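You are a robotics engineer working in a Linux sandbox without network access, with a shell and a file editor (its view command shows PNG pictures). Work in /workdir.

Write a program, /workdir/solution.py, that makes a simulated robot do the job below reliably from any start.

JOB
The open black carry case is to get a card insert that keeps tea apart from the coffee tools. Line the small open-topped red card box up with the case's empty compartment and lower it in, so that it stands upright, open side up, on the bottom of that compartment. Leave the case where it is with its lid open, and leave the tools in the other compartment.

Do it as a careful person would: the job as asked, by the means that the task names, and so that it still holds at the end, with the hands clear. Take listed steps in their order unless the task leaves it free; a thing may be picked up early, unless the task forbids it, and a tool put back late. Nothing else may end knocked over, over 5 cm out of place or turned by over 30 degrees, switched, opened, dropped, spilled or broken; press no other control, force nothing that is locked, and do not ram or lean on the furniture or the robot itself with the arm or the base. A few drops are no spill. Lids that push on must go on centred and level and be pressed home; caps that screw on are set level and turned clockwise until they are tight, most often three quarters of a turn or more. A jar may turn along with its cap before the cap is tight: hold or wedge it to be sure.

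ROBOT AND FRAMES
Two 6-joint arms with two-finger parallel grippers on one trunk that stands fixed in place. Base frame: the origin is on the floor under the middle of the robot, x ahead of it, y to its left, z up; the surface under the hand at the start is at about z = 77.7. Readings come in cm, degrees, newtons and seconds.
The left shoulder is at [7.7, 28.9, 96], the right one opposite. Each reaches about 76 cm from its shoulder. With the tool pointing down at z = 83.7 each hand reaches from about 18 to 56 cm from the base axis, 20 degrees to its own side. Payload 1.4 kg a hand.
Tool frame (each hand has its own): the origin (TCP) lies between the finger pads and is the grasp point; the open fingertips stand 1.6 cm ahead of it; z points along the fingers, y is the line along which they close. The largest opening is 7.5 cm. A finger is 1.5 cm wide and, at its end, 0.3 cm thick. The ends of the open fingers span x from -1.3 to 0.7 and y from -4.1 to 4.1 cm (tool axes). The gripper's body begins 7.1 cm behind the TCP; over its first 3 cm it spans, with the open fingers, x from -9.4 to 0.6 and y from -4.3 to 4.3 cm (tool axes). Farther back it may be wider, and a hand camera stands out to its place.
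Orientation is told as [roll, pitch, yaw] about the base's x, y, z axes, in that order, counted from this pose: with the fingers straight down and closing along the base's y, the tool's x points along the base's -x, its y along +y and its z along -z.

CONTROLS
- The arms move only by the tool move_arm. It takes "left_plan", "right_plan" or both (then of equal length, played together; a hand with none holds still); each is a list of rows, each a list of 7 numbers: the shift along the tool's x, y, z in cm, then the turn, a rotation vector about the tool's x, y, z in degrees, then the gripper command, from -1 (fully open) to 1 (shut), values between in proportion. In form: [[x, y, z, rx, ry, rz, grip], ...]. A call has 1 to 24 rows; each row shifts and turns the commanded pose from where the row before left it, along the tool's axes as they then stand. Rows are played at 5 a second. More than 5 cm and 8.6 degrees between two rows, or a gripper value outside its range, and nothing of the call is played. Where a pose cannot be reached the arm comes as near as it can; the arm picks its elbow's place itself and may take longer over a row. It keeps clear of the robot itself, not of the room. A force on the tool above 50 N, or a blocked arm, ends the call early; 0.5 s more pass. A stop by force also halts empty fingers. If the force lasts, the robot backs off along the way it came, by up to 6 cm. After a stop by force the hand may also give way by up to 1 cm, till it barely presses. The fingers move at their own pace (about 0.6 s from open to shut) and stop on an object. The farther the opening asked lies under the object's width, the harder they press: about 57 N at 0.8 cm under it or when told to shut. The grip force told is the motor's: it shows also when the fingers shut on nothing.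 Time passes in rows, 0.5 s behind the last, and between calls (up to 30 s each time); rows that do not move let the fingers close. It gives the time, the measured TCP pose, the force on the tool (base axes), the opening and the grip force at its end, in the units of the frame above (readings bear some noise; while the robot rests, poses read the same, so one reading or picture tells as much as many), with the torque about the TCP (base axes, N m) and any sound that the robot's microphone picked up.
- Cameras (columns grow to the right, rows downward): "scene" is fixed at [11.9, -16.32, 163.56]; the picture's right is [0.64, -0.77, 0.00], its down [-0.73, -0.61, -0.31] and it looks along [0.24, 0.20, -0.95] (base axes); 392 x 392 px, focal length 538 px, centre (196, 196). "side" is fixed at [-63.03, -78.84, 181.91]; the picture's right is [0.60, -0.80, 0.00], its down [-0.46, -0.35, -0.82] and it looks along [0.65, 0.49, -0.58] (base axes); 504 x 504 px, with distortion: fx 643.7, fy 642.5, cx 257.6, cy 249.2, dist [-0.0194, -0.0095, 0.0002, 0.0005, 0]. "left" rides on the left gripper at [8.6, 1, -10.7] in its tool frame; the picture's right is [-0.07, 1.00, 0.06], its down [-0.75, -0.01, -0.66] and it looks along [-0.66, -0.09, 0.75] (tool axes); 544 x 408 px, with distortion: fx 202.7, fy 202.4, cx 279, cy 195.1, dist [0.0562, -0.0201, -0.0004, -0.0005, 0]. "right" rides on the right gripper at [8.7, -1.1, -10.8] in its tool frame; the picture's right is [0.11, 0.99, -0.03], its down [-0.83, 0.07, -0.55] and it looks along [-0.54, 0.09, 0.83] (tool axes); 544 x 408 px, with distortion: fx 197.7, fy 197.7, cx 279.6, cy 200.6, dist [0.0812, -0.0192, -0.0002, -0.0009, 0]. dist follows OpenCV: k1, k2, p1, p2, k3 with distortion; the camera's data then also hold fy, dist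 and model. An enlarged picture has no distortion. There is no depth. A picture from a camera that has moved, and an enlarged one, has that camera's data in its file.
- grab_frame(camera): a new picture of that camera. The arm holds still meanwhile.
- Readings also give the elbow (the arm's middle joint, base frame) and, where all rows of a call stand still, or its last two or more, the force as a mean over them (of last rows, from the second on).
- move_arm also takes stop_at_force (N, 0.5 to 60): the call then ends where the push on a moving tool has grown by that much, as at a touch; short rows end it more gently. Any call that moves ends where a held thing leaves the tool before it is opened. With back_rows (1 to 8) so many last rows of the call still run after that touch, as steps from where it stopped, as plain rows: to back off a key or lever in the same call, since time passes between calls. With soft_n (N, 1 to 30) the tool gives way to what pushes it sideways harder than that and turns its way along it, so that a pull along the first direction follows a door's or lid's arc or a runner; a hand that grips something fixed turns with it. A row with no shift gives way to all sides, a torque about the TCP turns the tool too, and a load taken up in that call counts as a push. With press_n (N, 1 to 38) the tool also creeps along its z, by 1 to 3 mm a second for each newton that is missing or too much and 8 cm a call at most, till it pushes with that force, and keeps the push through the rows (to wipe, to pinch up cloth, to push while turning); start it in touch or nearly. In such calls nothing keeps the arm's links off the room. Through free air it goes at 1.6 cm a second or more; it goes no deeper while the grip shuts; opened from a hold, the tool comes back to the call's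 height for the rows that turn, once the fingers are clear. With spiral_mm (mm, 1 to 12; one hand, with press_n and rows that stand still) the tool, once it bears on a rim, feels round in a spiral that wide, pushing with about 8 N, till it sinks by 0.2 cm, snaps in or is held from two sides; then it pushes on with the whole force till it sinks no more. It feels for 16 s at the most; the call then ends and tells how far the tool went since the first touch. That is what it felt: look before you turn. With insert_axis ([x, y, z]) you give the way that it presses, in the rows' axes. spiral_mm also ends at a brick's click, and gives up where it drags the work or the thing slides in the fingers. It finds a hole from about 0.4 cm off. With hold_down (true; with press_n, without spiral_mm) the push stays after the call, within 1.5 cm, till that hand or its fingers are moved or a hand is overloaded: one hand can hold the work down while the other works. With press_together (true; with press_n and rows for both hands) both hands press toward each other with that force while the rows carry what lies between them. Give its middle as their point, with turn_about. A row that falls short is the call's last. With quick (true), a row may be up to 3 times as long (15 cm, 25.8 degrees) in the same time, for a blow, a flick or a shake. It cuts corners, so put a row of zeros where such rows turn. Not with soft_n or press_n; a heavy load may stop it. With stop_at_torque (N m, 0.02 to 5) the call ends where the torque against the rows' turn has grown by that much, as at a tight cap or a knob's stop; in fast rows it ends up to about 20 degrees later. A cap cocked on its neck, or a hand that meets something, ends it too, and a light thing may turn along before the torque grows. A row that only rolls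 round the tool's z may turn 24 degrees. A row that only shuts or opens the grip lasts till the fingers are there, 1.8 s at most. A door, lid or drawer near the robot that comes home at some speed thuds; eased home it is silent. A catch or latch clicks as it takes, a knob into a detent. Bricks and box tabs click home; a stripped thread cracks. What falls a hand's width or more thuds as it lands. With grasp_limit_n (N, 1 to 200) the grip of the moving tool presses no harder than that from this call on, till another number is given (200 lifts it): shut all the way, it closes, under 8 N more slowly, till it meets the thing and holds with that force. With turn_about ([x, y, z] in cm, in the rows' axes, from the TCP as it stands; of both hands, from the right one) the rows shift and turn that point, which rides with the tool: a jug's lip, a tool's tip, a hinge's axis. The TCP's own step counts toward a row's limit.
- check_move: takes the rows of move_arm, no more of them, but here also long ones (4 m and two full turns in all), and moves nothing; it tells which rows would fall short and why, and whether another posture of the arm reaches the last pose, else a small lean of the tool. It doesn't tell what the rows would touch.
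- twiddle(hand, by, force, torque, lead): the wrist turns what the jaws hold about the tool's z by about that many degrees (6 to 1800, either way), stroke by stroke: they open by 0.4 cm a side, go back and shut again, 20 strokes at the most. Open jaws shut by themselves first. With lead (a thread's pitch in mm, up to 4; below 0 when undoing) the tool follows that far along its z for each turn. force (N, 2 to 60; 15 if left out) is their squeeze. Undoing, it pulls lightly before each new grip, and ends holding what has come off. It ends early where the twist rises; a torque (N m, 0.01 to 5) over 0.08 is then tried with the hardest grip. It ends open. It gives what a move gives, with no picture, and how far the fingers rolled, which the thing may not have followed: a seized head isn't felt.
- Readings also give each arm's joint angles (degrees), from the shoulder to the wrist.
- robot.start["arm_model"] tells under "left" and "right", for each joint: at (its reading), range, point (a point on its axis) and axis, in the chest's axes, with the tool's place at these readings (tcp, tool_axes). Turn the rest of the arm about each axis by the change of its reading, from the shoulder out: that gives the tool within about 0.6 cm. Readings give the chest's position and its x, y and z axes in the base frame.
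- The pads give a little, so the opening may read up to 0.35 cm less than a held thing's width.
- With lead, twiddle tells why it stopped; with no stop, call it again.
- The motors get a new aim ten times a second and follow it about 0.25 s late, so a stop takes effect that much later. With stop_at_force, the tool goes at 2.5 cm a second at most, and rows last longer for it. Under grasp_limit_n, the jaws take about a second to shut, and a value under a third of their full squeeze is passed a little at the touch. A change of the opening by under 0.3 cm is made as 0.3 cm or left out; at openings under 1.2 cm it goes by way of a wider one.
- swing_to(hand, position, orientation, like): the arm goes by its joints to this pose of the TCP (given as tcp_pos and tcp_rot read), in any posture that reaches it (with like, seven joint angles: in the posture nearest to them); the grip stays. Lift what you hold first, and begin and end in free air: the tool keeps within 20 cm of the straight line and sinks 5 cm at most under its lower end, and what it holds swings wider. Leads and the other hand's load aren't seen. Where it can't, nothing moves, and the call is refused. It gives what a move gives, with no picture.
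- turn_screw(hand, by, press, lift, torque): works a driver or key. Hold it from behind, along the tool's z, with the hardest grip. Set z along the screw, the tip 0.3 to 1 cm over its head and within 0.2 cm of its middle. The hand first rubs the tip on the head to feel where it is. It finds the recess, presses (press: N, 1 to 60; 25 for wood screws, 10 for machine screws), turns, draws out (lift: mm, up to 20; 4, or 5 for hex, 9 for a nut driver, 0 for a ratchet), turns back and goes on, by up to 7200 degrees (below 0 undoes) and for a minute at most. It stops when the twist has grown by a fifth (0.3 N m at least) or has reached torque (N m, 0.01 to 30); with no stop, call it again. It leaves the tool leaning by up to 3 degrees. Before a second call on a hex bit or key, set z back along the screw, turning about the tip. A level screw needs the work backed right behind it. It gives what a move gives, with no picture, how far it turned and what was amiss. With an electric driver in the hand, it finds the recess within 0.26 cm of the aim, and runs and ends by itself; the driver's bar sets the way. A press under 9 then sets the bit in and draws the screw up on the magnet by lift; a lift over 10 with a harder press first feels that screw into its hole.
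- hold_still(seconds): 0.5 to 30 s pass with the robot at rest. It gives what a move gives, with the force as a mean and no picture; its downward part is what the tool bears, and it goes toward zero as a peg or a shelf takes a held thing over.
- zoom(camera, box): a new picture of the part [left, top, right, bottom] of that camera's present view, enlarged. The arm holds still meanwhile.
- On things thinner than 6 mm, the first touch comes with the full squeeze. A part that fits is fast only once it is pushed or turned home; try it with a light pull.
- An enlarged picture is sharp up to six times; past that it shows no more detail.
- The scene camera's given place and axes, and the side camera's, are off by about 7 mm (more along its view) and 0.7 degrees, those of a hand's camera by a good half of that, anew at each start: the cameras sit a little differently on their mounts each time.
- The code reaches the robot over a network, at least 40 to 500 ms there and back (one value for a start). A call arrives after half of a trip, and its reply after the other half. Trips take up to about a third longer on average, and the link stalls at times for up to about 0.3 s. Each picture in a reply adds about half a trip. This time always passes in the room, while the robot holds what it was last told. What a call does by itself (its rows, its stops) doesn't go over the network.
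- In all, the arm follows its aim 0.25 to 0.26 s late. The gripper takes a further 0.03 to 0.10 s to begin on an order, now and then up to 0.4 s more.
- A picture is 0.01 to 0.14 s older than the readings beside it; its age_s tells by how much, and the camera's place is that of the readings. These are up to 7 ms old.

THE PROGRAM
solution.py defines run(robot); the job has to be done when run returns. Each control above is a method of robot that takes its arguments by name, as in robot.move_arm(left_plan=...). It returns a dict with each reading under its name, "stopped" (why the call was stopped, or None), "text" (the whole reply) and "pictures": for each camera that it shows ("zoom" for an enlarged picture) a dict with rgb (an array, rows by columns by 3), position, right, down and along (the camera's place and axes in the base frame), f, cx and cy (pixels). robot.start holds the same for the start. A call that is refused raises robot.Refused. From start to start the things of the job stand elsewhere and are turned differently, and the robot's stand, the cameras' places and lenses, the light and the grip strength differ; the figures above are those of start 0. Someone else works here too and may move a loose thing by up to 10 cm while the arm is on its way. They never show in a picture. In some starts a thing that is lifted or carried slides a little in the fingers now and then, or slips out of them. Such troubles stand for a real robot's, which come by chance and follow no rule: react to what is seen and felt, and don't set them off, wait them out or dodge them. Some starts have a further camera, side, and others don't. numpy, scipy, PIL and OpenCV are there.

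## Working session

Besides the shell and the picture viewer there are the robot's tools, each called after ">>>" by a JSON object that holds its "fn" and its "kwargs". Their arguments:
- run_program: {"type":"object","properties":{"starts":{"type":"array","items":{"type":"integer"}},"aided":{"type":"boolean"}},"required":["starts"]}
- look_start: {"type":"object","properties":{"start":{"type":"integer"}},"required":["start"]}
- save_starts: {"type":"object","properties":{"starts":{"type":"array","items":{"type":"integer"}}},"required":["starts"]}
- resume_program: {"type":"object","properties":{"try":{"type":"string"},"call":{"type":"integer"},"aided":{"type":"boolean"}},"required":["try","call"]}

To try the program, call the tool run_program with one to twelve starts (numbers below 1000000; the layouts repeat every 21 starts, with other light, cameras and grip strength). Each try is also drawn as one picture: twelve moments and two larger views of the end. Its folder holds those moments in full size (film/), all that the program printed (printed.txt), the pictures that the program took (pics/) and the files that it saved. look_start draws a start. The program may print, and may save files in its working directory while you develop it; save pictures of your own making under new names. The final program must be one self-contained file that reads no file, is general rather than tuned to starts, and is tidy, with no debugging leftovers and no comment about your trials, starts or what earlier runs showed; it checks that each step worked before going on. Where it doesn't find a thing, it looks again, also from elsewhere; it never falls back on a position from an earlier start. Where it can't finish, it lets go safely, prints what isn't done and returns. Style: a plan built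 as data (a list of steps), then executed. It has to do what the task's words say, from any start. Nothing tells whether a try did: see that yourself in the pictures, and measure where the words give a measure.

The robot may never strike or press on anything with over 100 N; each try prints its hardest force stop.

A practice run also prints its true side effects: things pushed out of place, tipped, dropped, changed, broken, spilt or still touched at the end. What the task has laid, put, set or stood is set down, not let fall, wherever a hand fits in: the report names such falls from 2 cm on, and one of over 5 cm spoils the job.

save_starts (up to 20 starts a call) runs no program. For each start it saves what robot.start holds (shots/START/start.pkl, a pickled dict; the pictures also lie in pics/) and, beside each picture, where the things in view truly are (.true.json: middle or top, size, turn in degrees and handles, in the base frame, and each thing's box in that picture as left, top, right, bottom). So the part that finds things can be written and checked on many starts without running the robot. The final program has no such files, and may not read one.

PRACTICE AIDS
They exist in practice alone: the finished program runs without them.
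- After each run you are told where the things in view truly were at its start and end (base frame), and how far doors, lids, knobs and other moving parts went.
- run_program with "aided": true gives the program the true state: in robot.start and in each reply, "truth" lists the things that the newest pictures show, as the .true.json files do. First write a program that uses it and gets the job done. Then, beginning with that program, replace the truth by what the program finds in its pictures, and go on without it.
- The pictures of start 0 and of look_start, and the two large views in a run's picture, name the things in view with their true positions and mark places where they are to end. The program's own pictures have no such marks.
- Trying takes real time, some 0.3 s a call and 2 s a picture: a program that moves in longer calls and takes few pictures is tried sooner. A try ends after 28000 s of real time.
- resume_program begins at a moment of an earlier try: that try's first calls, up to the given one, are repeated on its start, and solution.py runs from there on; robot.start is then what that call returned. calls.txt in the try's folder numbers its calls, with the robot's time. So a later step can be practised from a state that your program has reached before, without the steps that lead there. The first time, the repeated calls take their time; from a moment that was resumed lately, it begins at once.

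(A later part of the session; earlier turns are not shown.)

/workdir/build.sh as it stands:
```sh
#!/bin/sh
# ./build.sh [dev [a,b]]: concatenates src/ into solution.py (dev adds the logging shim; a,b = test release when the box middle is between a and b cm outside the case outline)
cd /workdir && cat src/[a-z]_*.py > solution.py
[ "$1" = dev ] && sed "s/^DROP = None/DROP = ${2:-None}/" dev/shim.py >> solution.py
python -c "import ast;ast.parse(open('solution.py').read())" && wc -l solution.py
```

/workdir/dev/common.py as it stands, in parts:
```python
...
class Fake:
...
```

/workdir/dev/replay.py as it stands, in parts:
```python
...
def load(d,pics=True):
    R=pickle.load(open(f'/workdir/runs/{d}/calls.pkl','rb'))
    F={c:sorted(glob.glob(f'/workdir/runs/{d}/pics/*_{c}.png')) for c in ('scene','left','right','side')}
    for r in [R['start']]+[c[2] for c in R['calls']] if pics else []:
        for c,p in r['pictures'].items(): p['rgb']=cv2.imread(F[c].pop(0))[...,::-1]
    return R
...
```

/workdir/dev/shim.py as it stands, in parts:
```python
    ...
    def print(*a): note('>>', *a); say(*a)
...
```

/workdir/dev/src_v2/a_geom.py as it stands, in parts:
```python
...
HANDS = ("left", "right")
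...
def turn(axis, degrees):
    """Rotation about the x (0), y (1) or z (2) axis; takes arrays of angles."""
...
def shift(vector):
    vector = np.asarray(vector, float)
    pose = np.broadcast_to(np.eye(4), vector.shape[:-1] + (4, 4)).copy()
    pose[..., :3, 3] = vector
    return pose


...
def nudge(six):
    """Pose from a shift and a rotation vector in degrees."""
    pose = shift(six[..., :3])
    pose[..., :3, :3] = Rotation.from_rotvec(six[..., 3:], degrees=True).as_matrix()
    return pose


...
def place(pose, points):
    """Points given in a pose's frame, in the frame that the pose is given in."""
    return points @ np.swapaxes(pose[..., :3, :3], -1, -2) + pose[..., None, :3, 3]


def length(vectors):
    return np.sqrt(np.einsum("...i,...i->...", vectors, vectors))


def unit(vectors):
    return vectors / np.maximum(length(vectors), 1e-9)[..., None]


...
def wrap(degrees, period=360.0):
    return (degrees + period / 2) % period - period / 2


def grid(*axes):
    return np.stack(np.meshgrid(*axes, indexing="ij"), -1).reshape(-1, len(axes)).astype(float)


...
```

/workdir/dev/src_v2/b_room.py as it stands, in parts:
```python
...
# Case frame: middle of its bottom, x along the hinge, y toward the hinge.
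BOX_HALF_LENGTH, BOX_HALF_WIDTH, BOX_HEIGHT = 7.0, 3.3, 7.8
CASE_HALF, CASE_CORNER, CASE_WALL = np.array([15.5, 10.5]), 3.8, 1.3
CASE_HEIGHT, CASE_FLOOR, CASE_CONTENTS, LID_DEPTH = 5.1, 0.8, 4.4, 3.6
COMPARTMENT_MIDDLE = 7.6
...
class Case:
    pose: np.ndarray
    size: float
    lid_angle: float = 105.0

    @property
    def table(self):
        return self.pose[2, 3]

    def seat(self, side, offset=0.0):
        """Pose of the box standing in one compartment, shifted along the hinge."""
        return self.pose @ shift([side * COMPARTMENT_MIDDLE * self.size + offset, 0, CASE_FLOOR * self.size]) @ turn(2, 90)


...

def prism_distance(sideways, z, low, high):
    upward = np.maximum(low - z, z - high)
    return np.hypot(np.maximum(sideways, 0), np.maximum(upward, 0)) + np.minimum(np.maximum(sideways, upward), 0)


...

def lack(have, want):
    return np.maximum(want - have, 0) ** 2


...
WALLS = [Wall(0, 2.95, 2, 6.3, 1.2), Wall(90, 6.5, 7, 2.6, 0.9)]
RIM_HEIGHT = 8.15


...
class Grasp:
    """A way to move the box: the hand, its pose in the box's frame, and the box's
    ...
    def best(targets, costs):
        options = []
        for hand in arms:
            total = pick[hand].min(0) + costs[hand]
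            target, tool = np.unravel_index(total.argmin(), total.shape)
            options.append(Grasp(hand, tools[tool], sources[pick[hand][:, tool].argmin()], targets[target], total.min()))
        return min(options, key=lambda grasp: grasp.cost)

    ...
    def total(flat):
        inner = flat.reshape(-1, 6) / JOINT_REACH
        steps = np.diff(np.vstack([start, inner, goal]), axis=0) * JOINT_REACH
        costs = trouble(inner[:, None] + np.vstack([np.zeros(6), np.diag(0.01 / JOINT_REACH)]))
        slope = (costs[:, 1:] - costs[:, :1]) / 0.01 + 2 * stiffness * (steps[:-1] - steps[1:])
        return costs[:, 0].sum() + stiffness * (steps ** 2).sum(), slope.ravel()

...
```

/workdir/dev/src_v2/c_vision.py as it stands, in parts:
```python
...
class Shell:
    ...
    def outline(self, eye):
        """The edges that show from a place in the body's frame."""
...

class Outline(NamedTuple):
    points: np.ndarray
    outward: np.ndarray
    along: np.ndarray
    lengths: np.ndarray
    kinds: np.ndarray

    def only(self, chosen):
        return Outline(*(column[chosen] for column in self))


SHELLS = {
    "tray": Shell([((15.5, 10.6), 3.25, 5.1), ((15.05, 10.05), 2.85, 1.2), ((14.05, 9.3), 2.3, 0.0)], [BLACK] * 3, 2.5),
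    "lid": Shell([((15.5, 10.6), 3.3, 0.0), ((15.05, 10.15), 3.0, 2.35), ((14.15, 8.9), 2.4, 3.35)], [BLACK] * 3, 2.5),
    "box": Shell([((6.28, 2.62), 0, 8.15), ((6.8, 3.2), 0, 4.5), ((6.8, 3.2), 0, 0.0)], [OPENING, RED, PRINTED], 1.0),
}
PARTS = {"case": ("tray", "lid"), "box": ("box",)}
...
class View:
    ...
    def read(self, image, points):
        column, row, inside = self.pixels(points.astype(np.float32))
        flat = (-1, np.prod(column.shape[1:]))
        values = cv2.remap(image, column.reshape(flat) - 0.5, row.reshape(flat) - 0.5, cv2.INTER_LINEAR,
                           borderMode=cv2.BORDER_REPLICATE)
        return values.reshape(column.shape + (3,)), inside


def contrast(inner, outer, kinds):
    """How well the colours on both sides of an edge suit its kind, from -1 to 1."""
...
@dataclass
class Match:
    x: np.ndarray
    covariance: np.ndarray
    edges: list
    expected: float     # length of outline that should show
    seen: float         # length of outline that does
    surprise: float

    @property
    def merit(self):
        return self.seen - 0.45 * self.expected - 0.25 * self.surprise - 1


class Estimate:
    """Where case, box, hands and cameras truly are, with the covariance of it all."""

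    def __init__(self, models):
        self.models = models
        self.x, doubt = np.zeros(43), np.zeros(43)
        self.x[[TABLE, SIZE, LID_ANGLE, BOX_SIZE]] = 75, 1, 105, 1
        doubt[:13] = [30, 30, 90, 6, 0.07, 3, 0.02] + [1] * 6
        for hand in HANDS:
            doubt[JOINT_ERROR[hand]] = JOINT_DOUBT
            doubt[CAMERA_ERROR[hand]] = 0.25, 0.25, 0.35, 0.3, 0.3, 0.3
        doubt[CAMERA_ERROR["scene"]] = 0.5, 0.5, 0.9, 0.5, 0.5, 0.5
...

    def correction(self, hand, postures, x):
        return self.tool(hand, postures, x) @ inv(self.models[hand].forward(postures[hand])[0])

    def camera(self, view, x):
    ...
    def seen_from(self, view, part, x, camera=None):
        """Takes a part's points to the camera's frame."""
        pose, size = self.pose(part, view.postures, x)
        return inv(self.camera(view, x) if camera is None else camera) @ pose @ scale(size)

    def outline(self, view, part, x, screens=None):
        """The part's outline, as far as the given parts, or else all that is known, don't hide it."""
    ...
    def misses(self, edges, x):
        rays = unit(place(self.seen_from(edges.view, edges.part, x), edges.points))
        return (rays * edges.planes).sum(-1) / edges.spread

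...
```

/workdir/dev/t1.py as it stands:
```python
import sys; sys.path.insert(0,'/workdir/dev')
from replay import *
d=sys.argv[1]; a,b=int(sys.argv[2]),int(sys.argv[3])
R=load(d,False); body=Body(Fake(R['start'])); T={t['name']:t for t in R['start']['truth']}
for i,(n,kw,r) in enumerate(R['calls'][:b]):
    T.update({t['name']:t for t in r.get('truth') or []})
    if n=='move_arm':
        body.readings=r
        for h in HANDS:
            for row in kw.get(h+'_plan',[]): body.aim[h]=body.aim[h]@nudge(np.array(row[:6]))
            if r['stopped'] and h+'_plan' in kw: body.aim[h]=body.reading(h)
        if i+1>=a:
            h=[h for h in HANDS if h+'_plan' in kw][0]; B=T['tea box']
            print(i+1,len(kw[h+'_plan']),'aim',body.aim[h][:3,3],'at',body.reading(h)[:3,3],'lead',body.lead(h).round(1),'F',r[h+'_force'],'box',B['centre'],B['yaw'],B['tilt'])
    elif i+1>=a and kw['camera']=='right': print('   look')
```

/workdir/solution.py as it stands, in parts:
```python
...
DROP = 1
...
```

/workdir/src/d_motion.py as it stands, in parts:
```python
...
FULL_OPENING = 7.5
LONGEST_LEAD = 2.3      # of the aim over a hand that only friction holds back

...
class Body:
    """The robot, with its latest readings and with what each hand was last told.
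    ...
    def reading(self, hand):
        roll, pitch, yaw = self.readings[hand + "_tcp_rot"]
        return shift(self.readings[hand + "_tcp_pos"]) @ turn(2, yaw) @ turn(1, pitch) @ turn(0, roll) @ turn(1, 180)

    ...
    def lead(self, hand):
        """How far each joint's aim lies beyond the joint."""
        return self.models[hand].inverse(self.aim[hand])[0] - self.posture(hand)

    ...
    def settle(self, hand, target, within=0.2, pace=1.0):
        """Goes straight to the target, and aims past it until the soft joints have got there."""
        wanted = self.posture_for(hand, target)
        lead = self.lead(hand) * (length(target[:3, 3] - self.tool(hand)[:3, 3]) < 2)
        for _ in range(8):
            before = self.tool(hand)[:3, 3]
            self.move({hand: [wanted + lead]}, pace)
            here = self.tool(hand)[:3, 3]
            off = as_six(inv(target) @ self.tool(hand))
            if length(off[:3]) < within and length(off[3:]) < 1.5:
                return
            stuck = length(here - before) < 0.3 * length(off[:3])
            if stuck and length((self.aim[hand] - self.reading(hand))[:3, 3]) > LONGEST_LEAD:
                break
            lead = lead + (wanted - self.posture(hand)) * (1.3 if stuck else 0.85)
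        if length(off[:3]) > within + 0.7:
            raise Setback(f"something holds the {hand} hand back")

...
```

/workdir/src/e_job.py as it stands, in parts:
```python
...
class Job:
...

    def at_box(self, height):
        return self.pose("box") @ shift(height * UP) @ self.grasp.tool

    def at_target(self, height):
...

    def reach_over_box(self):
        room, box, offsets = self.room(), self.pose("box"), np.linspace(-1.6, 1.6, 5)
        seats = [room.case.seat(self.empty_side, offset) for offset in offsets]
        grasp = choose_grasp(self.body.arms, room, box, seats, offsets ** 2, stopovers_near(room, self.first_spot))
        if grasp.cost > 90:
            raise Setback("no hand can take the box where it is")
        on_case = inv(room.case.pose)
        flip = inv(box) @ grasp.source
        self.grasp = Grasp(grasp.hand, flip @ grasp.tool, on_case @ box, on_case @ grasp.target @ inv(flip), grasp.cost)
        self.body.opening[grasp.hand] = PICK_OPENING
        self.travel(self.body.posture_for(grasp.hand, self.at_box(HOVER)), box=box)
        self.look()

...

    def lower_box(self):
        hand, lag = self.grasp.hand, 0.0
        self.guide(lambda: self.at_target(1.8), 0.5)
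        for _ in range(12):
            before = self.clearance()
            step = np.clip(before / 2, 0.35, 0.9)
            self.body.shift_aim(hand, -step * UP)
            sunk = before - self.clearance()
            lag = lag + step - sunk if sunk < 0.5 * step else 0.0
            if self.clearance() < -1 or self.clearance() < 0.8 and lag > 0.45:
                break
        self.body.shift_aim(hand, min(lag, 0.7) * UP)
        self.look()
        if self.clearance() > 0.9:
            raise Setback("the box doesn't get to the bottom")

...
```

>>> {"fn": "run_program", "kwargs": {"starts": [64,71,79,81], "aided": true}}

```text
start 64: the program ran to its end; ended at 235 s after 169 calls; force stops 0; side effects: none; picture: runs/017_start64/film.png
truly, at the start (base frame, cm): tea box middle [41.4, -10.3, 74.9], turned -77.0 degrees; carry case right compartment top [52.9, 19.2, 71.9], turned -162.0 degrees; lid middle [63.0, -13.7, 90.5], turned -169.0 degrees; carry case middle [60.0, 21.4, 73.6], turned -162.0 degrees; long life milk carton middle [63.0, -13.7, 80.9], turned -169.0 degrees; case lid middle [64.7, 6.6, 85.3], turned to 105.0 degrees (shut 0.0, open 105.0); steel milk jug middle [52.0, -34.8, 76.8], turned -77.0 degrees; dosing funnel middle [68.4, 20.5, 73.4], turned -160.0 degrees; coffee scoop middle [65.6, 27.2, 72.9], turned -155.0 degrees; zip slider middle [67.3, 35.3, 75.5], slid to 22.31 (shut 0.0, open 22.3); dial middle [66.3, 40.0, 75.7], turned to 0.0 degrees (shut 0.0, open 355.0); kitchen timer middle [66.3, 40.0, 72.8], turned -135.0 degrees; press lever middle [69.7, -32.8, 94.8], turned to -0.0 degrees (shut 0.0, open 110.0)
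truly, at the end (base frame, cm): tea box middle [53.2, 19.3, 75.7], turned -72.0 degrees; carry case right compartment top [52.9, 19.2, 71.9], turned -162.0 degrees; steel milk jug middle [52.0, -34.8, 76.8], turned -77.0 degrees; lid middle [63.0, -13.7, 90.5], turned -169.0 degrees
truly, parts that move: case lid turns from 0 (shut) to 105 (open) degrees: 105 at the start, 105 to 105 on the way, 105 at the end; zip slider slides from 0 (shut) to 223 (open) mm: 223.1 at the start, 223.1 to 223.1 on the way, 223.1 at the end; dial turns from 0 (shut) to 355 (open) degrees: 0 at the start, 0 to 0 on the way, 0 at the end; press lever turns from 0 (shut) to 110 (open) degrees: -0 at the start, -0 to -0 on the way, -0 at the end; press piston slides from -1 (shut) to 83 (open) mm: -0 at the start, -0 to -0 on the way, -0 at the end; mill crank turns from 0 (shut) to 360 (open) degrees: -0 at the start, -0 to -0 on the way, -0 at the end
Could not get a firm hold: the box has slid in the fingers.
Could not lower the box: test.
Could not lower the box: test.
Done: the box stands upright in the empty compartment.

start 71: the program ran to its end; ended at 313 s after 204 calls; force stops 0; side effects: none; picture: runs/017_start71/film.png
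truly, at the start (base frame, cm): tea box middle [45.3, -14.6, 72.0], turned -67.0 degrees; carry case right compartment top [46.4, 23.2, 69.1], turned 88.0 degrees; case lid middle [31.3, 16.4, 82.0], turned to 105.0 degrees (shut 0.0, open 105.0); glass carafe middle [51.4, -49.2, 76.3], turned -70.0 degrees; carry case middle [46.2, 16.0, 70.8], turned 88.0 degrees; dosing funnel middle [42.8, 8.7, 70.8], turned 91.0 degrees; coffee scoop middle [49.7, 9.1, 70.2], turned 96.0 degrees; tamping mat middle [52.3, -65.2, 68.5], turned -94.0 degrees; coffee tamper middle [53.9, -66.2, 70.7], turned -84.0 degrees; long spoon middle [51.9, -59.5, 69.0], turned -44.0 degrees; coffee leveller middle [51.6, -71.1, 70.5], turned -84.0 degrees; zip slider middle [56.5, 5.0, 72.6], slid to 21.44 (shut 0.0, open 21.4); cream pot lid middle [68.4, -53.0, 71.9], turned -119.0 degrees; used tissue middle [48.7, -80.1, 69.2], its own corners [[55.0, -79.8, 68.7], [48.2, -75.6, 69.2], [42.6, -80.0, 68.5], [49.1, -84.2, 69.6]], 70% lying open; cream pot middle [68.4, -53.0, 70.2], turned -119.0 degrees; steel milk jug middle [70.5, 20.1, 73.7], turned -64.0 degrees
truly, at the end (base frame, cm): tea box middle [46.5, 22.9, 72.7], turned -1.0 degrees; carry case right compartment top [46.4, 23.2, 69.1], turned 88.0 degrees; case lid middle [31.3, 16.4, 82.0], turned to 105.0 degrees (shut 0.0, open 105.0)
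truly, parts that move: case lid turns from 0 (shut) to 105 (open) degrees: 105 at the start, 105 to 105 on the way, 105 at the end; zip slider slides from 0 (shut) to 214 (open) mm: 214.4 at the start, 214.4 to 214.4 on the way, 214.4 at the end; press piston slides from -1 (shut) to 79 (open) mm: -0 at the start, -0 to -0 on the way, -0 at the end; press lever turns from 0 (shut) to 110 (open) degrees: -0 at the start, -0 to -0 on the way, -0 at the end; dial turns from 0 (shut) to 355 (open) degrees: 0 at the start, 0 to 0 on the way, 0 at the end; mill crank turns from 0 (shut) to 360 (open) degrees: -0 at the start, -0 to -0 on the way, -0 at the end
Could not get a firm hold: the box has slid in the fingers.
Could not lower the box: test.
Could not lower the box: something holds the right hand back.
Done: the box stands upright in the empty compartment.

start 79: the program ran to its end; ended at 230 s after 169 calls; force stops 0; side effects: none; picture: runs/017_start79/film.png
truly, at the start (base frame, cm): tea box middle [52.2, -9.3, 82.6], turned -176.0 degrees; carry case right compartment top [60.6, 13.3, 79.3], turned -103.0 degrees; glass carafe middle [55.4, -51.2, 87.4], turned -126.0 degrees; zip slider middle [53.7, 35.7, 83.2], slid to 24.12 (shut 0.0, open 24.1); tamping mat middle [50.0, -70.3, 78.7], turned -107.0 degrees; coffee tamper middle [51.4, -71.9, 81.1], turned -96.0 degrees; long spoon middle [50.9, -64.3, 79.2], turned -56.0 degrees; carry case middle [62.5, 21.2, 81.2], turned -103.0 degrees; coffee leveller middle [47.9, -76.3, 80.9], turned -96.0 degrees; coffee scoop middle [60.3, 29.6, 80.6], turned -96.0 degrees
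truly, at the end (base frame, cm): tea box middle [60.6, 13.3, 83.4], turned 167.0 degrees; carry case right compartment top [60.6, 13.3, 79.3], turned -103.0 degrees; zip slider middle [53.7, 35.7, 83.2], slid to 24.12 (shut 0.0, open 24.1); glass carafe middle [55.4, -51.2, 87.4], turned -126.0 degrees
truly, parts that move: zip slider slides from 0 (shut) to 241 (open) mm: 241.2 at the start, 241.2 to 241.2 on the way, 241.2 at the end; golden syrup bottle flip lid turns from 0 (shut) to 150 (open) degrees: -0 at the start, -0 to -0 on the way, -0 at the end; case lid turns from 0 (shut) to 105 (open) degrees: 105 at the start, 105 to 105 on the way, 105 at the end; press piston slides from -1 (shut) to 89 (open) mm: -0 at the start, -0 to -0 on the way, -0 at the end; press lever turns from 0 (shut) to 110 (open) degrees: -0 at the start, -0 to -0 on the way, -0 at the end; dial turns from 0 (shut) to 355 (open) degrees: 0 at the start, 0 to 0 on the way, 0 at the end
Could not get a firm hold: the box has slid in the fingers.
Could not lower the box: test.
Could not lower the box: test.
Done: the box stands upright in the empty compartment.

start 81: the program ran to its end; ended at 268 s after 178 calls; force stops 0; side effects: none; picture: runs/017_start81/film.png
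truly, at the start (base frame, cm): tea box middle [37.2, -9.7, 73.6], turned -53.0 degrees; carry case right compartment top [53.9, 16.5, 70.7], turned 3.0 degrees; case lid middle [45.9, 31.2, 83.7], turned to 105.0 degrees (shut 0.0, open 105.0); dosing funnel middle [39.1, 19.0, 72.2], turned 5.0 degrees; zip slider middle [36.4, 4.9, 74.2], slid to 21.57 (shut 0.0, open 21.6); coffee scoop middle [40.0, 12.0, 71.7], turned 10.0 degrees; carry case middle [46.7, 16.1, 72.4], turned 3.0 degrees; lid middle [56.7, -9.9, 88.7], turned -85.0 degrees; long life milk carton middle [56.7, -9.9, 79.4], turned -85.0 degrees; press lever middle [65.4, -26.6, 92.9], turned to -0.0 degrees (shut 0.0, open 110.0); press piston middle [68.3, -20.5, 85.9], slid to -0.0 (shut -0.1, open 8.0); brew cylinder middle [68.1, -20.8, 84.7], turned -116.0 degrees; filter basket middle [67.4, -18.5, 80.8], turned 116.0 degrees; lever espresso press middle [66.5, -24.4, 82.7], turned -116.0 degrees
truly, at the end (base frame, cm): tea box middle [53.8, 16.3, 74.4], turned 93.0 degrees; carry case right compartment top [53.9, 16.5, 70.7], turned 3.0 degrees; case lid middle [45.9, 31.2, 83.7], turned to 105.0 degrees (shut 0.0, open 105.0); lid middle [56.7, -9.9, 88.7], turned -85.0 degrees; dosing funnel middle [39.1, 19.0, 72.2], turned 5.0 degrees; press lever middle [65.4, -26.6, 92.9], turned to -0.0 degrees (shut 0.0, open 110.0); coffee scoop middle [40.0, 12.0, 71.7], turned 10.0 degrees
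truly, parts that move: case lid turns from 0 (shut) to 105 (open) degrees: 105 at the start, 105 to 105 on the way, 105 at the end; zip slider slides from 0 (shut) to 216 (open) mm: 215.7 at the start, 215.7 to 215.7 on the way, 215.7 at the end; press lever turns from 0 (shut) to 110 (open) degrees: -0 at the start, -0 to -0 on the way, -0 at the end; press piston slides from -1 (shut) to 80 (open) mm: -0 at the start, -0 to -0 on the way, -0 at the end; mill crank turns from 0 (shut) to 360 (open) degrees: -0 at the start, -0 to -0 on the way, -0 at the end
Could not get a firm hold: the box has slid in the fingers.
Could not lower the box: test.
Could not lower the box: test.
Done: the box stands upright in the empty compartment.
```

```bash
cd /workdir; grep -h "^put_box" runs/017_*/log.txt | sed 's/ cpu [0-9]*//; s/| [lr] w.*//; s/  */ /g'; grep -B12 "holds the right" runs/017_start71/log.txt | grep -v obs | sed 's/ cpu [0-9]*//; s/  */ /g' | cut -c1-230; n=$(grep -B1 "holds the right" runs/017_start71/log.txt | head -1 | grep -o "#[0-9]*" | tr -d '#'); python dev/t1.py 017_start71 $((n-12)) $((n+1))
```

```text
put_box_back #29 t 47 true [27.33 23.93 3.9 ] yaw -5 tilt 1 foot 0.1 | err [-0.32 0.04 -0.21] 0.1 tilt 1 
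put_box_back #104 t 150 true [27.59 23.74 3.9 ] yaw -5 tilt 1 foot 0.0 | err [-0.16 0.77 0.56] 0.5 tilt 2 
put_box_back #29 t 54 true [-30.63 0.23 3.7 ] yaw -65 tilt 1 foot 0.0 | err [ 0.13 0.07 -0.1 ] -0.4 tilt 1 
put_box_back #137 t 209 true [-30.64 0.63 3.7 ] yaw -63 tilt 1 foot 0.0 | err [-0.77 0.47 -0.07] -1.0 tilt 3 
put_box_back #28 t 46 true [32.45 -3.18 4.2 ] yaw 16 tilt 1 foot 0.0 | err [-0.27 0.54 -0.26] 0.8 tilt 1 
put_box_back #98 t 142 true [31.98 -3.39 4.1 ] yaw 16 tilt 1 foot 0.0 | err [0.04 0.27 0.15] -0.3 tilt 2 
put_box_back #37 t 59 true [-11.13 -25.15 3.6 ] yaw 33 tilt 0 foot 0.0 | err [ 0.15 0.08 -0.34] 0.0 tilt 1 
put_box_back #112 t 172 true [-11.22 -24.85 4.1 ] yaw 33 tilt 1 foot 0.4 | err [ 0.01 -0.29 0.03] -0.0 tilt 1 
line_up_box #112 t 173 true [5.9 0.01 9.6 ] yaw 1 tilt 4 foot 5.6 | err [-0.03 -0.03 0.48] -1.4 tilt 4 | r w 0.15 F [2.1, 1.1, -2.9] grip [ 5.82 -0.64 7.65] j [ 0.8 -1. 1.6 -2.3 3.5 2.2] rot [ 1. -9. 0.]
lower_box #133 t 197 true [5.59 0.5 5.1 ] yaw 1 tilt 7 foot 1.0 | err [-0.21 -0.22 0.42] -1.1 tilt 6 | r w 0.15 F [-2.2, -1.0, -1.9] grip [ 5.78 -0.62 7.66] j [ 0.9 -1.2 1.6 -2.1 3.3 1.9] rot [ 0. -10. 0.]
>> Could not lower the box: something holds the right hand back.
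121 2 aim [41.63 22.61 81.15] at [40.8  21.92 78.73] lead [-0.4 -1.8 -0.3 -1.3 -0.9 -0.2] F [6.7, 7.0, -4.0] box [45.8, 22.1, 74.3] 0.0 7
122 1 aim [41.92 22.48 81.44] at [41.16 21.65 78.91] lead [-0.2 -1.7 -0.8 -1.  -0.7 -0.3] F [1.6, 2.0, -2.7] box [46.1, 21.9, 74.5] -1.0 7
   look
126 2 aim [41.76 23.44 81.29] at [41.39 22.53 79.72] lead [ 0.4 -0.2 -2.2 -0.   0.3 -0.1] F [-6.3, -8.5, -1.8] box [46.7, 21.9, 75.7] -5.0 5
127 1 aim [41.45 23.49 80.45] at [41.12 22.98 79.95] lead [ 0.1  0.4 -1.3 -0.6  0.  -0.1] F [0.5, -0.7, -0.4] box [46.5, 22.4, 76.0] -5.0 5
128 2 aim [41.37 23.15 79.4 ] at [40.98 22.73 78.85] lead [-0.1 -0.  -0.5 -1.  -0.1 -0.1] F [-6.1, -7.9, -0.6] box [46.3, 22.1, 74.8] -5.0 4
   look
132 2 aim [41.61 22.17 79.48] at [40.93 21.59 78.08] lead [-0.3 -0.9 -0.2 -1.4 -0.8 -0.6] F [-3.8, -2.4, -1.6] box [45.8, 21.6, 73.6] -1.0 6
133 1 aim [41.83 22.3  80.22] at [40.96 21.4  78.03] lead [-0.2 -0.6 -2.3 -0.2 -0.6 -0.7] F [-2.2, -1.0, -1.9] box [45.9, 21.6, 73.5] -1.0 7
134 6 aim [40.96 21.4  82.04] at [40.26 20.66 79.58] lead [-0.1 -1.8 -0.8 -0.6 -0.2 -0.1] F [-1.9, -1.5, -3.8] box [45.0, 20.6, 74.8] -1.0 5
```

```bash
cd /workdir && python dev/t1.py 017_start71 100 122; grep "grasp" runs/017_start71/log.txt;  echo; python dev/t1.py 017_start71 170 200 | cut -c1-170
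```

```text
   look
103 1 aim [41.14 22.66 83.8 ] at [40.56 22.22 82.58] lead [-0.2 -0.6 -0.7 -0.9 -0.4 -0.1] F [-5.9, -6.6, -1.1] box [46.0, 22.2, 78.5] -1.0 5
104 2 aim [41.03 22.25 82.73] at [40.63 21.7  81.65] lead [-0.  -0.3 -1.1 -0.6 -0.2 -0.1] F [-7.1, -9.3, -1.1] box [46.0, 21.5, 77.5] -1.0 3
105 1 aim [40.77 22.16 82.26] at [40.53 21.68 81.62] lead [ 0.1 -0.3 -0.2 -1.1 -0.1 -0.2] F [-8.0, -8.8, -1.8] box [46.0, 21.5, 77.4] -1.0 3
106 1 aim [40.78 22.38 82.3 ] at [40.49 21.87 81.35] lead [ 0.1 -1.2  1.1 -1.8 -0.  -0.2] F [4.6, 6.5, -2.0] box [46.1, 21.6, 77.0] -1.0 3
107 2 aim [41.19 22.79 83.68] at [40.65 22.11 81.52] lead [ 0.  -2.2  0.8 -1.7  0.  -0.3] F [6.1, 6.4, -2.3] box [46.3, 21.8, 77.2] -1.0 4
108 1 aim [41.27 22.78 84.27] at [40.64 22.13 82.32] lead [-0.  -2.4  1.6 -2.6 -0.  -0.4] F [-0.1, -0.2, -3.0] box [46.3, 21.9, 78.0] -1.0 4
109 1 aim [41.52 22.96 84.63] at [40.77 22.2  82.26] lead [-0.1 -2.2  0.6 -2.1  0.  -0.4] F [2.1, 1.1, -2.9] box [46.4, 21.9, 78.0] -1.0 4
   look
113 6 aim [40.57 22.37 78.82] at [40.5  21.78 78.66] lead [ 0.3  0.2 -0.3 -1.3 -0.1 -0.2] F [2.0, 2.3, -0.1] box [45.9, 21.4, 74.5] -1.0 3
114 1 aim [40.63 22.86 78.97] at [40.46 22.2  78.42] lead [ 0.2 -0.1 -0.4 -1.2 -0.3 -0.4] F [-10.0, -12.5, 0.0] box [46.0, 21.9, 74.3] -1.0 4
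115 1 aim [40.73 23.   79.32] at [40.53 22.3  78.29] lead [ 0.2 -0.8  0.1 -1.4 -0.3 -0.4] F [-3.5, -4.3, -0.1] box [46.0, 22.0, 74.2] -1.0 4
116 1 aim [40.76 23.05 79.78] at [40.47 22.31 78.35] lead [ 0.2 -1.2  0.2 -1.4 -0.2 -0.4] F [-3.3, -4.9, -1.4] box [46.0, 22.0, 74.2] -1.0 4
117 1 aim [40.89 23.11 80.4 ] at [40.41 22.24 78.31] lead [ 0.2 -1.8  0.  -1.3 -0.1 -0.4] F [6.9, 9.3, -3.6] box [45.9, 22.0, 74.1] -1.0 4
   look
121 2 aim [41.63 22.61 81.15] at [40.8  21.92 78.73] lead [-0.4 -1.8 -0.3 -1.3 -0.9 -0.2] F [6.7, 7.0, -4.0] box [45.8, 22.1, 74.3] 0.0 7
122 1 aim [41.92 22.48 81.44] at [41.16 21.65 78.91] lead [-0.2 -1.7 -0.8 -1.  -0.7 -0.3] F [1.6, 2.0, -2.7] box [46.1, 21.9, 74.5] -1.0 7
     grasp right 13.3 [-6.03  0.14  6.65] lean 45 to [ 5.45 -0.    0.74]
     grasp right 14.5 [-6.03  0.32  6.66] lean 50 to [6.25 0.   0.74]
     grasp right 14.5 [-6.05  0.32  6.69] lean 49 to [6.28 0.   0.75]

   look
173 2 aim [41.06 23.35 81.71] at [41.15 22.59 81.41] lead [ 0.4  0.4 -0.9 -1.1 -0.6 -0.7] F [-0.9, 1.3, -0.1] box [46.5, 22.3, 78.2] -2.0 1
174 1 aim [40.91 23.32 81.53] at [40.81 22.32 80.5 ] lead [ 0.5  0.2 -1.7 -0.8 -0.1 -0.3] F [-1.6, -2.3, -1.4] box [46.1, 22.0, 77.2] -1.0 1
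175 1 aim [41.03 23.52 82.13] at [40.73 22.49 80.69] lead [ 0.4 -0.1 -2.  -0.7  0.  -0.2] F [-7.6, -9.3, -0.9] box [46.1, 22.2, 77.4] -1.0 1
176 1 aim [41.23 23.57 82.56] at [40.77 22.5  80.73] lead [ 0.4 -0.3 -2.3 -0.5  0.2 -0.3] F [-4.7, -5.8, -2.5] box [46.1, 22.2, 77.4] -1.0 1
177 1 aim [41.47 23.63 83.17] at [41.02 22.67 81.3 ] lead [ 0.3 -0.4 -2.1 -0.4  0.1 -0.4] F [7.1, 7.1, -3.4] box [46.4, 22.4, 78.0] -1.0 1
   look
181 6 aim [41.04 22.31 77.72] at [40.48 21.77 77.18] lead [-0.2  0.5 -1.3 -1.  -0.7 -0.2] F [-6.0, -6.0, 0.8] box [45.5, 21.7, 73.9] -1.0 2
182 1 aim [41.51 22.75 78.2 ] at [40.79 21.98 77.46] lead [-0.1  0.8 -2.2 -0.9 -0.5 -0.4] F [-7.4, -6.3, 1.2] box [45.8, 22.0, 74.2] -1.0 3
183 1 aim [41.72 23.03 78.44] at [41.11 22.38 77.71] lead [-0.1  0.2 -1.  -1.6 -0.4 -0.4] F [-5.9, -5.3, -0.8] box [46.2, 22.4, 74.5] -1.0 4
   look
187 3 aim [41.72 23.03 77.54] at [41.18 22.4  77.29] lead [-0.1  0.4 -0.1 -2.7 -0.4 -0.4] F [-2.9, -1.7, -0.3] box [46.2, 22.4, 74.0] -1.0 4
188 2 aim [41.72 23.03 76.78] at [41.19 22.36 76.34] lead [-0.   0.1 -0.  -2.7 -0.4 -0.4] F [3.8, 2.5, -0.6] box [46.2, 22.4, 73.1] -1.0 3
189 1 aim [41.72 23.03 76.43] at [41.19 22.43 76.23] lead [-0.1  0.4 -0.2 -2.6 -0.4 -0.4] F [-7.4, -8.7, 2.4] box [46.3, 22.4, 73.0] -1.0 4
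190 1 aim [41.72 23.03 76.08] at [41.39 22.6  76.1 ] lead [-0.1  0.4  0.2 -2.3 -0.4 -0.3] F [-8.4, -9.4, 2.7] box [46.5, 22.7, 73.0] -1.0 4
191 2 aim [41.72 23.03 76.57] at [41.4  22.61 76.15] lead [-0.1 -0.2  0.4 -1.9 -0.4 -0.3] F [-3.6, -3.4, 0.1] box [46.5, 22.7, 73.0] -1.0 4
   look
195 3 aim [41.72 23.03 76.57] at [41.52 22.75 76.28] lead [-0.  -0.3  0.6 -1.6 -0.3  0. ] F [-0.3, -0.1, 0.2] box [46.5, 22.9, 72.7] -1.0 0
196 8 aim [41.54 22.78 83.3 ] at [41.29 22.48 81.95] lead [ 0.  -0.5 -1.5  1.   0.  -0. ] F [5.9, 5.9, -2.4] box [46.5, 22.9, 72.7] -1.0 0
   look
200 24 aim [ 33.37 -24.47 111.58] at [ 33.69 -24.25 111.77] lead [-0.2 -0.7  0.9  0.   0.1  0.2] F [4.1, 2.5, 4.7] box [46.5, 22.9, 72.7] -1.0 0
```

```bash
cd /workdir && cat > dev/t5.py <<'E'
import sys,glob; sys.path.insert(0,'/workdir/dev')
from replay import *
rows=[]
for f in sorted(glob.glob('/workdir/runs/01[2-7]_*/calls.pkl')):
    R=load(f.split('/')[-2],False); body=Body(Fake(R['start']))
    for n,kw,r in R['calls']:
        if n!='move_arm': continue
        body.readings=r
        for h in HANDS:
            if h+'_plan' not in kw: continue
            for row in kw[h+'_plan']: body.aim[h]=body.aim[h]@nudge(np.array(row[:6]))
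            if r['stopped']: body.aim[h]=body.reading(h)
            rows.append([length(body.reading(h)[:3,3]-body.models[h].foot),length((body.aim[h]-body.reading(h))[:3,3]),*np.abs(body.lead(h))])
A=np.array(rows)
for lo in range(25,75,5):
    B=A[(A[:,0]>=lo)&(A[:,0]<lo+5)]
    if len(B): print(lo,len(B),np.percentile(B[:,1],[50,90,99,100]).round(2),np.percentile(B[:,2:],99,axis=0).round(1),B[:,2:].max(0).round(1))
E
python dev/t5.py
```

```text
25 167 [0.25 0.45 0.74 0.83] [1.1 1.3 1.  1.3 0.9 1.5] [1.5 1.7 1.1 1.8 1.  1.6]
30 79 [0.36 0.55 1.09 1.12] [0.8 1.3 1.1 1.5 0.6 1. ] [1.  1.6 1.3 1.5 0.6 1.4]
35 63 [0.51 1.23 1.71 1.83] [0.6 1.3 1.3 1.  0.9 0.6] [0.7 1.4 1.4 1.2 1.3 0.7]
40 126 [0.54 1.01 1.39 1.43] [0.6 1.4 1.1 1.6 0.7 0.5] [0.7 1.5 1.2 2.  0.8 0.6]
45 196 [0.53 1.3  2.02 2.33] [0.4 2.  1.6 1.8 0.7 0.6] [0.6 2.2 2.1 2.5 0.9 0.7]
50 284 [0.67 1.65 2.03 2.17] [0.4 2.1 2.  1.4 0.9 1. ] [0.5 2.7 2.4 1.8 1.  1.2]
55 277 [0.76 2.05 2.55 2.67] [0.4 2.1 1.8 2.1 1.1 0.7] [0.4 2.4 2.7 3.2 1.3 0.8]
60 129 [0.93 2.46 2.75 2.87] [0.4 2.2 2.2 2.4 0.9 0.8] [0.5 2.4 2.3 2.6 0.9 0.9]
65 44 [0.89 2.11 2.79 2.95] [0.3 2.  2.2 2.7 0.7 0.5] [0.4 2.  2.2 2.7 0.7 0.5]
```

```bash
cd /workdir && cat > dev/sub.py <<'E'
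def sub(path, pairs):
    s=open(path).read()
    for a,b in pairs:
        assert s.count(a)==1,(path,a,s.count(a))
        s=s.replace(a,b)
    open(path,'w').write(s)
E
python - <<'E'
import sys; sys.path.insert(0,'dev')
from sub import sub
sub('src/d_motion.py',[
("LONGEST_LEAD = 2.3      # of the aim over a hand that only friction holds back",
 "LONGEST_LEAD = 0.056    # of the aim over a hand that only friction holds back, per cm of reach"),
("""        for _ in range(8):
            before""","""        longest = LONGEST_LEAD * length(target[:3, 3] - self.arms[hand].foot)
        for _ in range(8):
            before"""),
("[:3, 3]) > LONGEST_LEAD:","[:3, 3]) > longest:"),
])
sub('src/b_room.py',[("    lid_angle: float = 105.0\n","    lid_angle: float\n"),
("RIM_HEIGHT = 8.15\n",""),
("BOX_HALF_LENGTH, BOX_HALF_WIDTH, BOX_HEIGHT = 7.0, 3.3, 7.8\n","BOX_HALF_LENGTH, BOX_HALF_WIDTH, BOX_HEIGHT, RIM_HEIGHT = 7.0, 3.3, 7.8, 8.15\n"),
('''def lack(have, want):
''','''def lack(have, want):
    """The square of what is missing."""
'''),
])
sub('src/c_vision.py',[
('''    """Where case, box, hands and cameras truly are, with the covariance of it all."""
''','''    """Where case, box, hands and cameras truly are, with the covariance of it all.
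    It begins with a rough table height and size, and with no place for either thing."""
''')])
E
./build.sh && python - <<'E'
import ast,re,collections
s=open('/workdir/solution.py').read(); t=ast.parse(s)
words=collections.Counter(re.findall(r'[A-Za-z_]\w*',s))
names={n.name for n in ast.walk(t) if isinstance(n,(ast.FunctionDef,ast.ClassDef))}|{n.id for n in ast.walk(t) if isinstance(n,ast.Name) and isinstance(n.ctx,ast.Store)}|{n.attr for n in ast.walk(t) if isinstance(n,ast.Attribute) and isinstance(n.ctx,ast.Store)}
print('once:',[n for n in names if words[n]==1])
print('long:',[(i+1,len(l)) for i,l in enumerate(s.split('\n')) if len(l)>120])
print(re.findall(r'truth|open\(|pickle|DROP|trial run|debug',s))
E
grep -n '.\{121,\}' solution.py
```

```text
1367 solution.py
once: []
long: [(207, 123), (368, 121), (620, 123), (759, 125), (810, 129), (850, 121), (874, 121)]
[]
207:        return self.pose @ shift([side * COMPARTMENT_MIDDLE * self.size + offset, 0, CASE_FLOOR * self.size]) @ turn(2, 90)
368:            options.append(Grasp(hand, tools[tool], sources[pick[hand][:, tool].argmin()], targets[target], total.min()))
620:    fit = np.maximum(contrast(colours[:, :-8], colours[:, 8:], outline.kinds[:, None]), 0) * inside[:, 8:] * inside[:, :-8]
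759:        rays = np.hstack([unit(place(self.seen_from(view, part, probe), SHELLS[part].points[::6])) for part in PARTS[thing]])
810:        seen = sum((edges.lengths * edges.sureness * edges.strength)[np.abs(self.misses(edges, x)) < 2].sum() for edges in found)
850:            score[(length(spots[:, :2] - found[-1][:2]) < 5) & (np.abs(wrap(spots[:, 2] - found[-1][2])) < 30)] = -np.inf
874:        spots = grid(side * COMPARTMENT_MIDDLE + np.arange(-5.5, 5.6, 0.4), np.arange(-7.5, 7.6, 0.4), (CASE_FLOOR + 1,))
```

```bash
cd /workdir && python - <<'E'
import sys; sys.path.insert(0,'dev')
from sub import sub
sub('src/b_room.py',[
("""        return self.pose @ shift([side * COMPARTMENT_MIDDLE * self.size + offset, 0, CASE_FLOOR * self.size]) @ turn(2, 90)
""","""        spot = [side * COMPARTMENT_MIDDLE * self.size + offset, 0, CASE_FLOOR * self.size]
        return self.pose @ shift(spot) @ turn(2, 90)
"""),
("""            options.append(Grasp(hand, tools[tool], sources[pick[hand][:, tool].argmin()], targets[target], total.min()))
""","""            source = pick[hand][:, tool].argmin()
            options.append(Grasp(hand, tools[tool], sources[source], targets[target], total.min()))
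"""),
("""def prism_distance(sideways, z, low, high):
""","""def prism_distance(sideways, z, low, high):
    \"\"\"Signed distance from an upright body, given that from its outline.\"\"\"
"""),
])
sub('src/a_geom.py',[
("""def grid(*axes):
""","""def grid(*axes):
    \"\"\"All combinations of the given values, as rows.\"\"\"
"""),
])
sub('src/c_vision.py',[
("""    fit = np.maximum(contrast(colours[:, :-8], colours[:, 8:], outline.kinds[:, None]), 0) * inside[:, 8:] * inside[:, :-8]
""","""    fit = np.maximum(contrast(colours[:, :-8], colours[:, 8:], outline.kinds[:, None]), 0)
    fit *= inside[:, :-8] & inside[:, 8:]
"""),
("""        rays = np.hstack([unit(place(self.seen_from(view, part, probe), SHELLS[part].points[::6])) for part in PARTS[thing]])
""","""        rays = np.hstack([unit(place(self.seen_from(view, part, probe), SHELLS[part].points[::6]))
                          for part in PARTS[thing]])
"""),
("""        seen = sum((edges.lengths * edges.sureness * edges.strength)[np.abs(self.misses(edges, x)) < 2].sum() for edges in found)
""","""        seen = sum((edges.lengths * edges.sureness * edges.strength)[np.abs(self.misses(edges, x)) < 2].sum()
                   for edges in found)
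"""),
("""            score[(length(spots[:, :2] - found[-1][:2]) < 5) & (np.abs(wrap(spots[:, 2] - found[-1][2])) < 30)] = -np.inf
""","""            apart = spots - found[-1]
            score[(length(apart[:, :2]) < 5) & (np.abs(wrap(apart[:, 2])) < 30)] = -np.inf
"""),
("""        spots = grid(side * COMPARTMENT_MIDDLE + np.arange(-5.5, 5.6, 0.4), np.arange(-7.5, 7.6, 0.4), (CASE_FLOOR + 1,))
        points = place(self.seen_from(view, "tray", self.x), spots)
""","""        spots = grid(np.arange(-5.5, 5.6, 0.4), np.arange(-7.5, 7.6, 0.4), (1,))
        points = place(self.seen_from(view, "tray", self.x), spots + (side * COMPARTMENT_MIDDLE, 0, CASE_FLOOR))
"""),
("""class Outline(NamedTuple):
""","""class Outline(NamedTuple):
    \"\"\"Short pieces of a body's edges.\"\"\"
"""),
("""class Match:
""","""class Match:
    \"\"\"The values with which a thing fits one picture best.\"\"\"
"""),
("""    def correction(self, hand, postures, x):
""","""    def correction(self, hand, postures, x):
        \"\"\"Takes a hand from where the motors read it to where it is.\"\"\"
"""),
])
sub('src/e_job.py',[
("""    def lower_box(self):
""","""    def lower_box(self):
        \"\"\"Goes down in small steps until the hand no longer follows its aim, then eases off.\"\"\"
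"""),
("""    def reach_over_box(self):
""","""    def reach_over_box(self):
        \"\"\"Also chooses the grasp, which is kept with its places in the case's frame.\"\"\"
"""),
("""    def at_box(self, height):
""","""    def at_box(self, height):
        \"\"\"The tool's pose over its grasp.\"\"\"
"""),
])
E
./build.sh
```

```text
1381 solution.py
```

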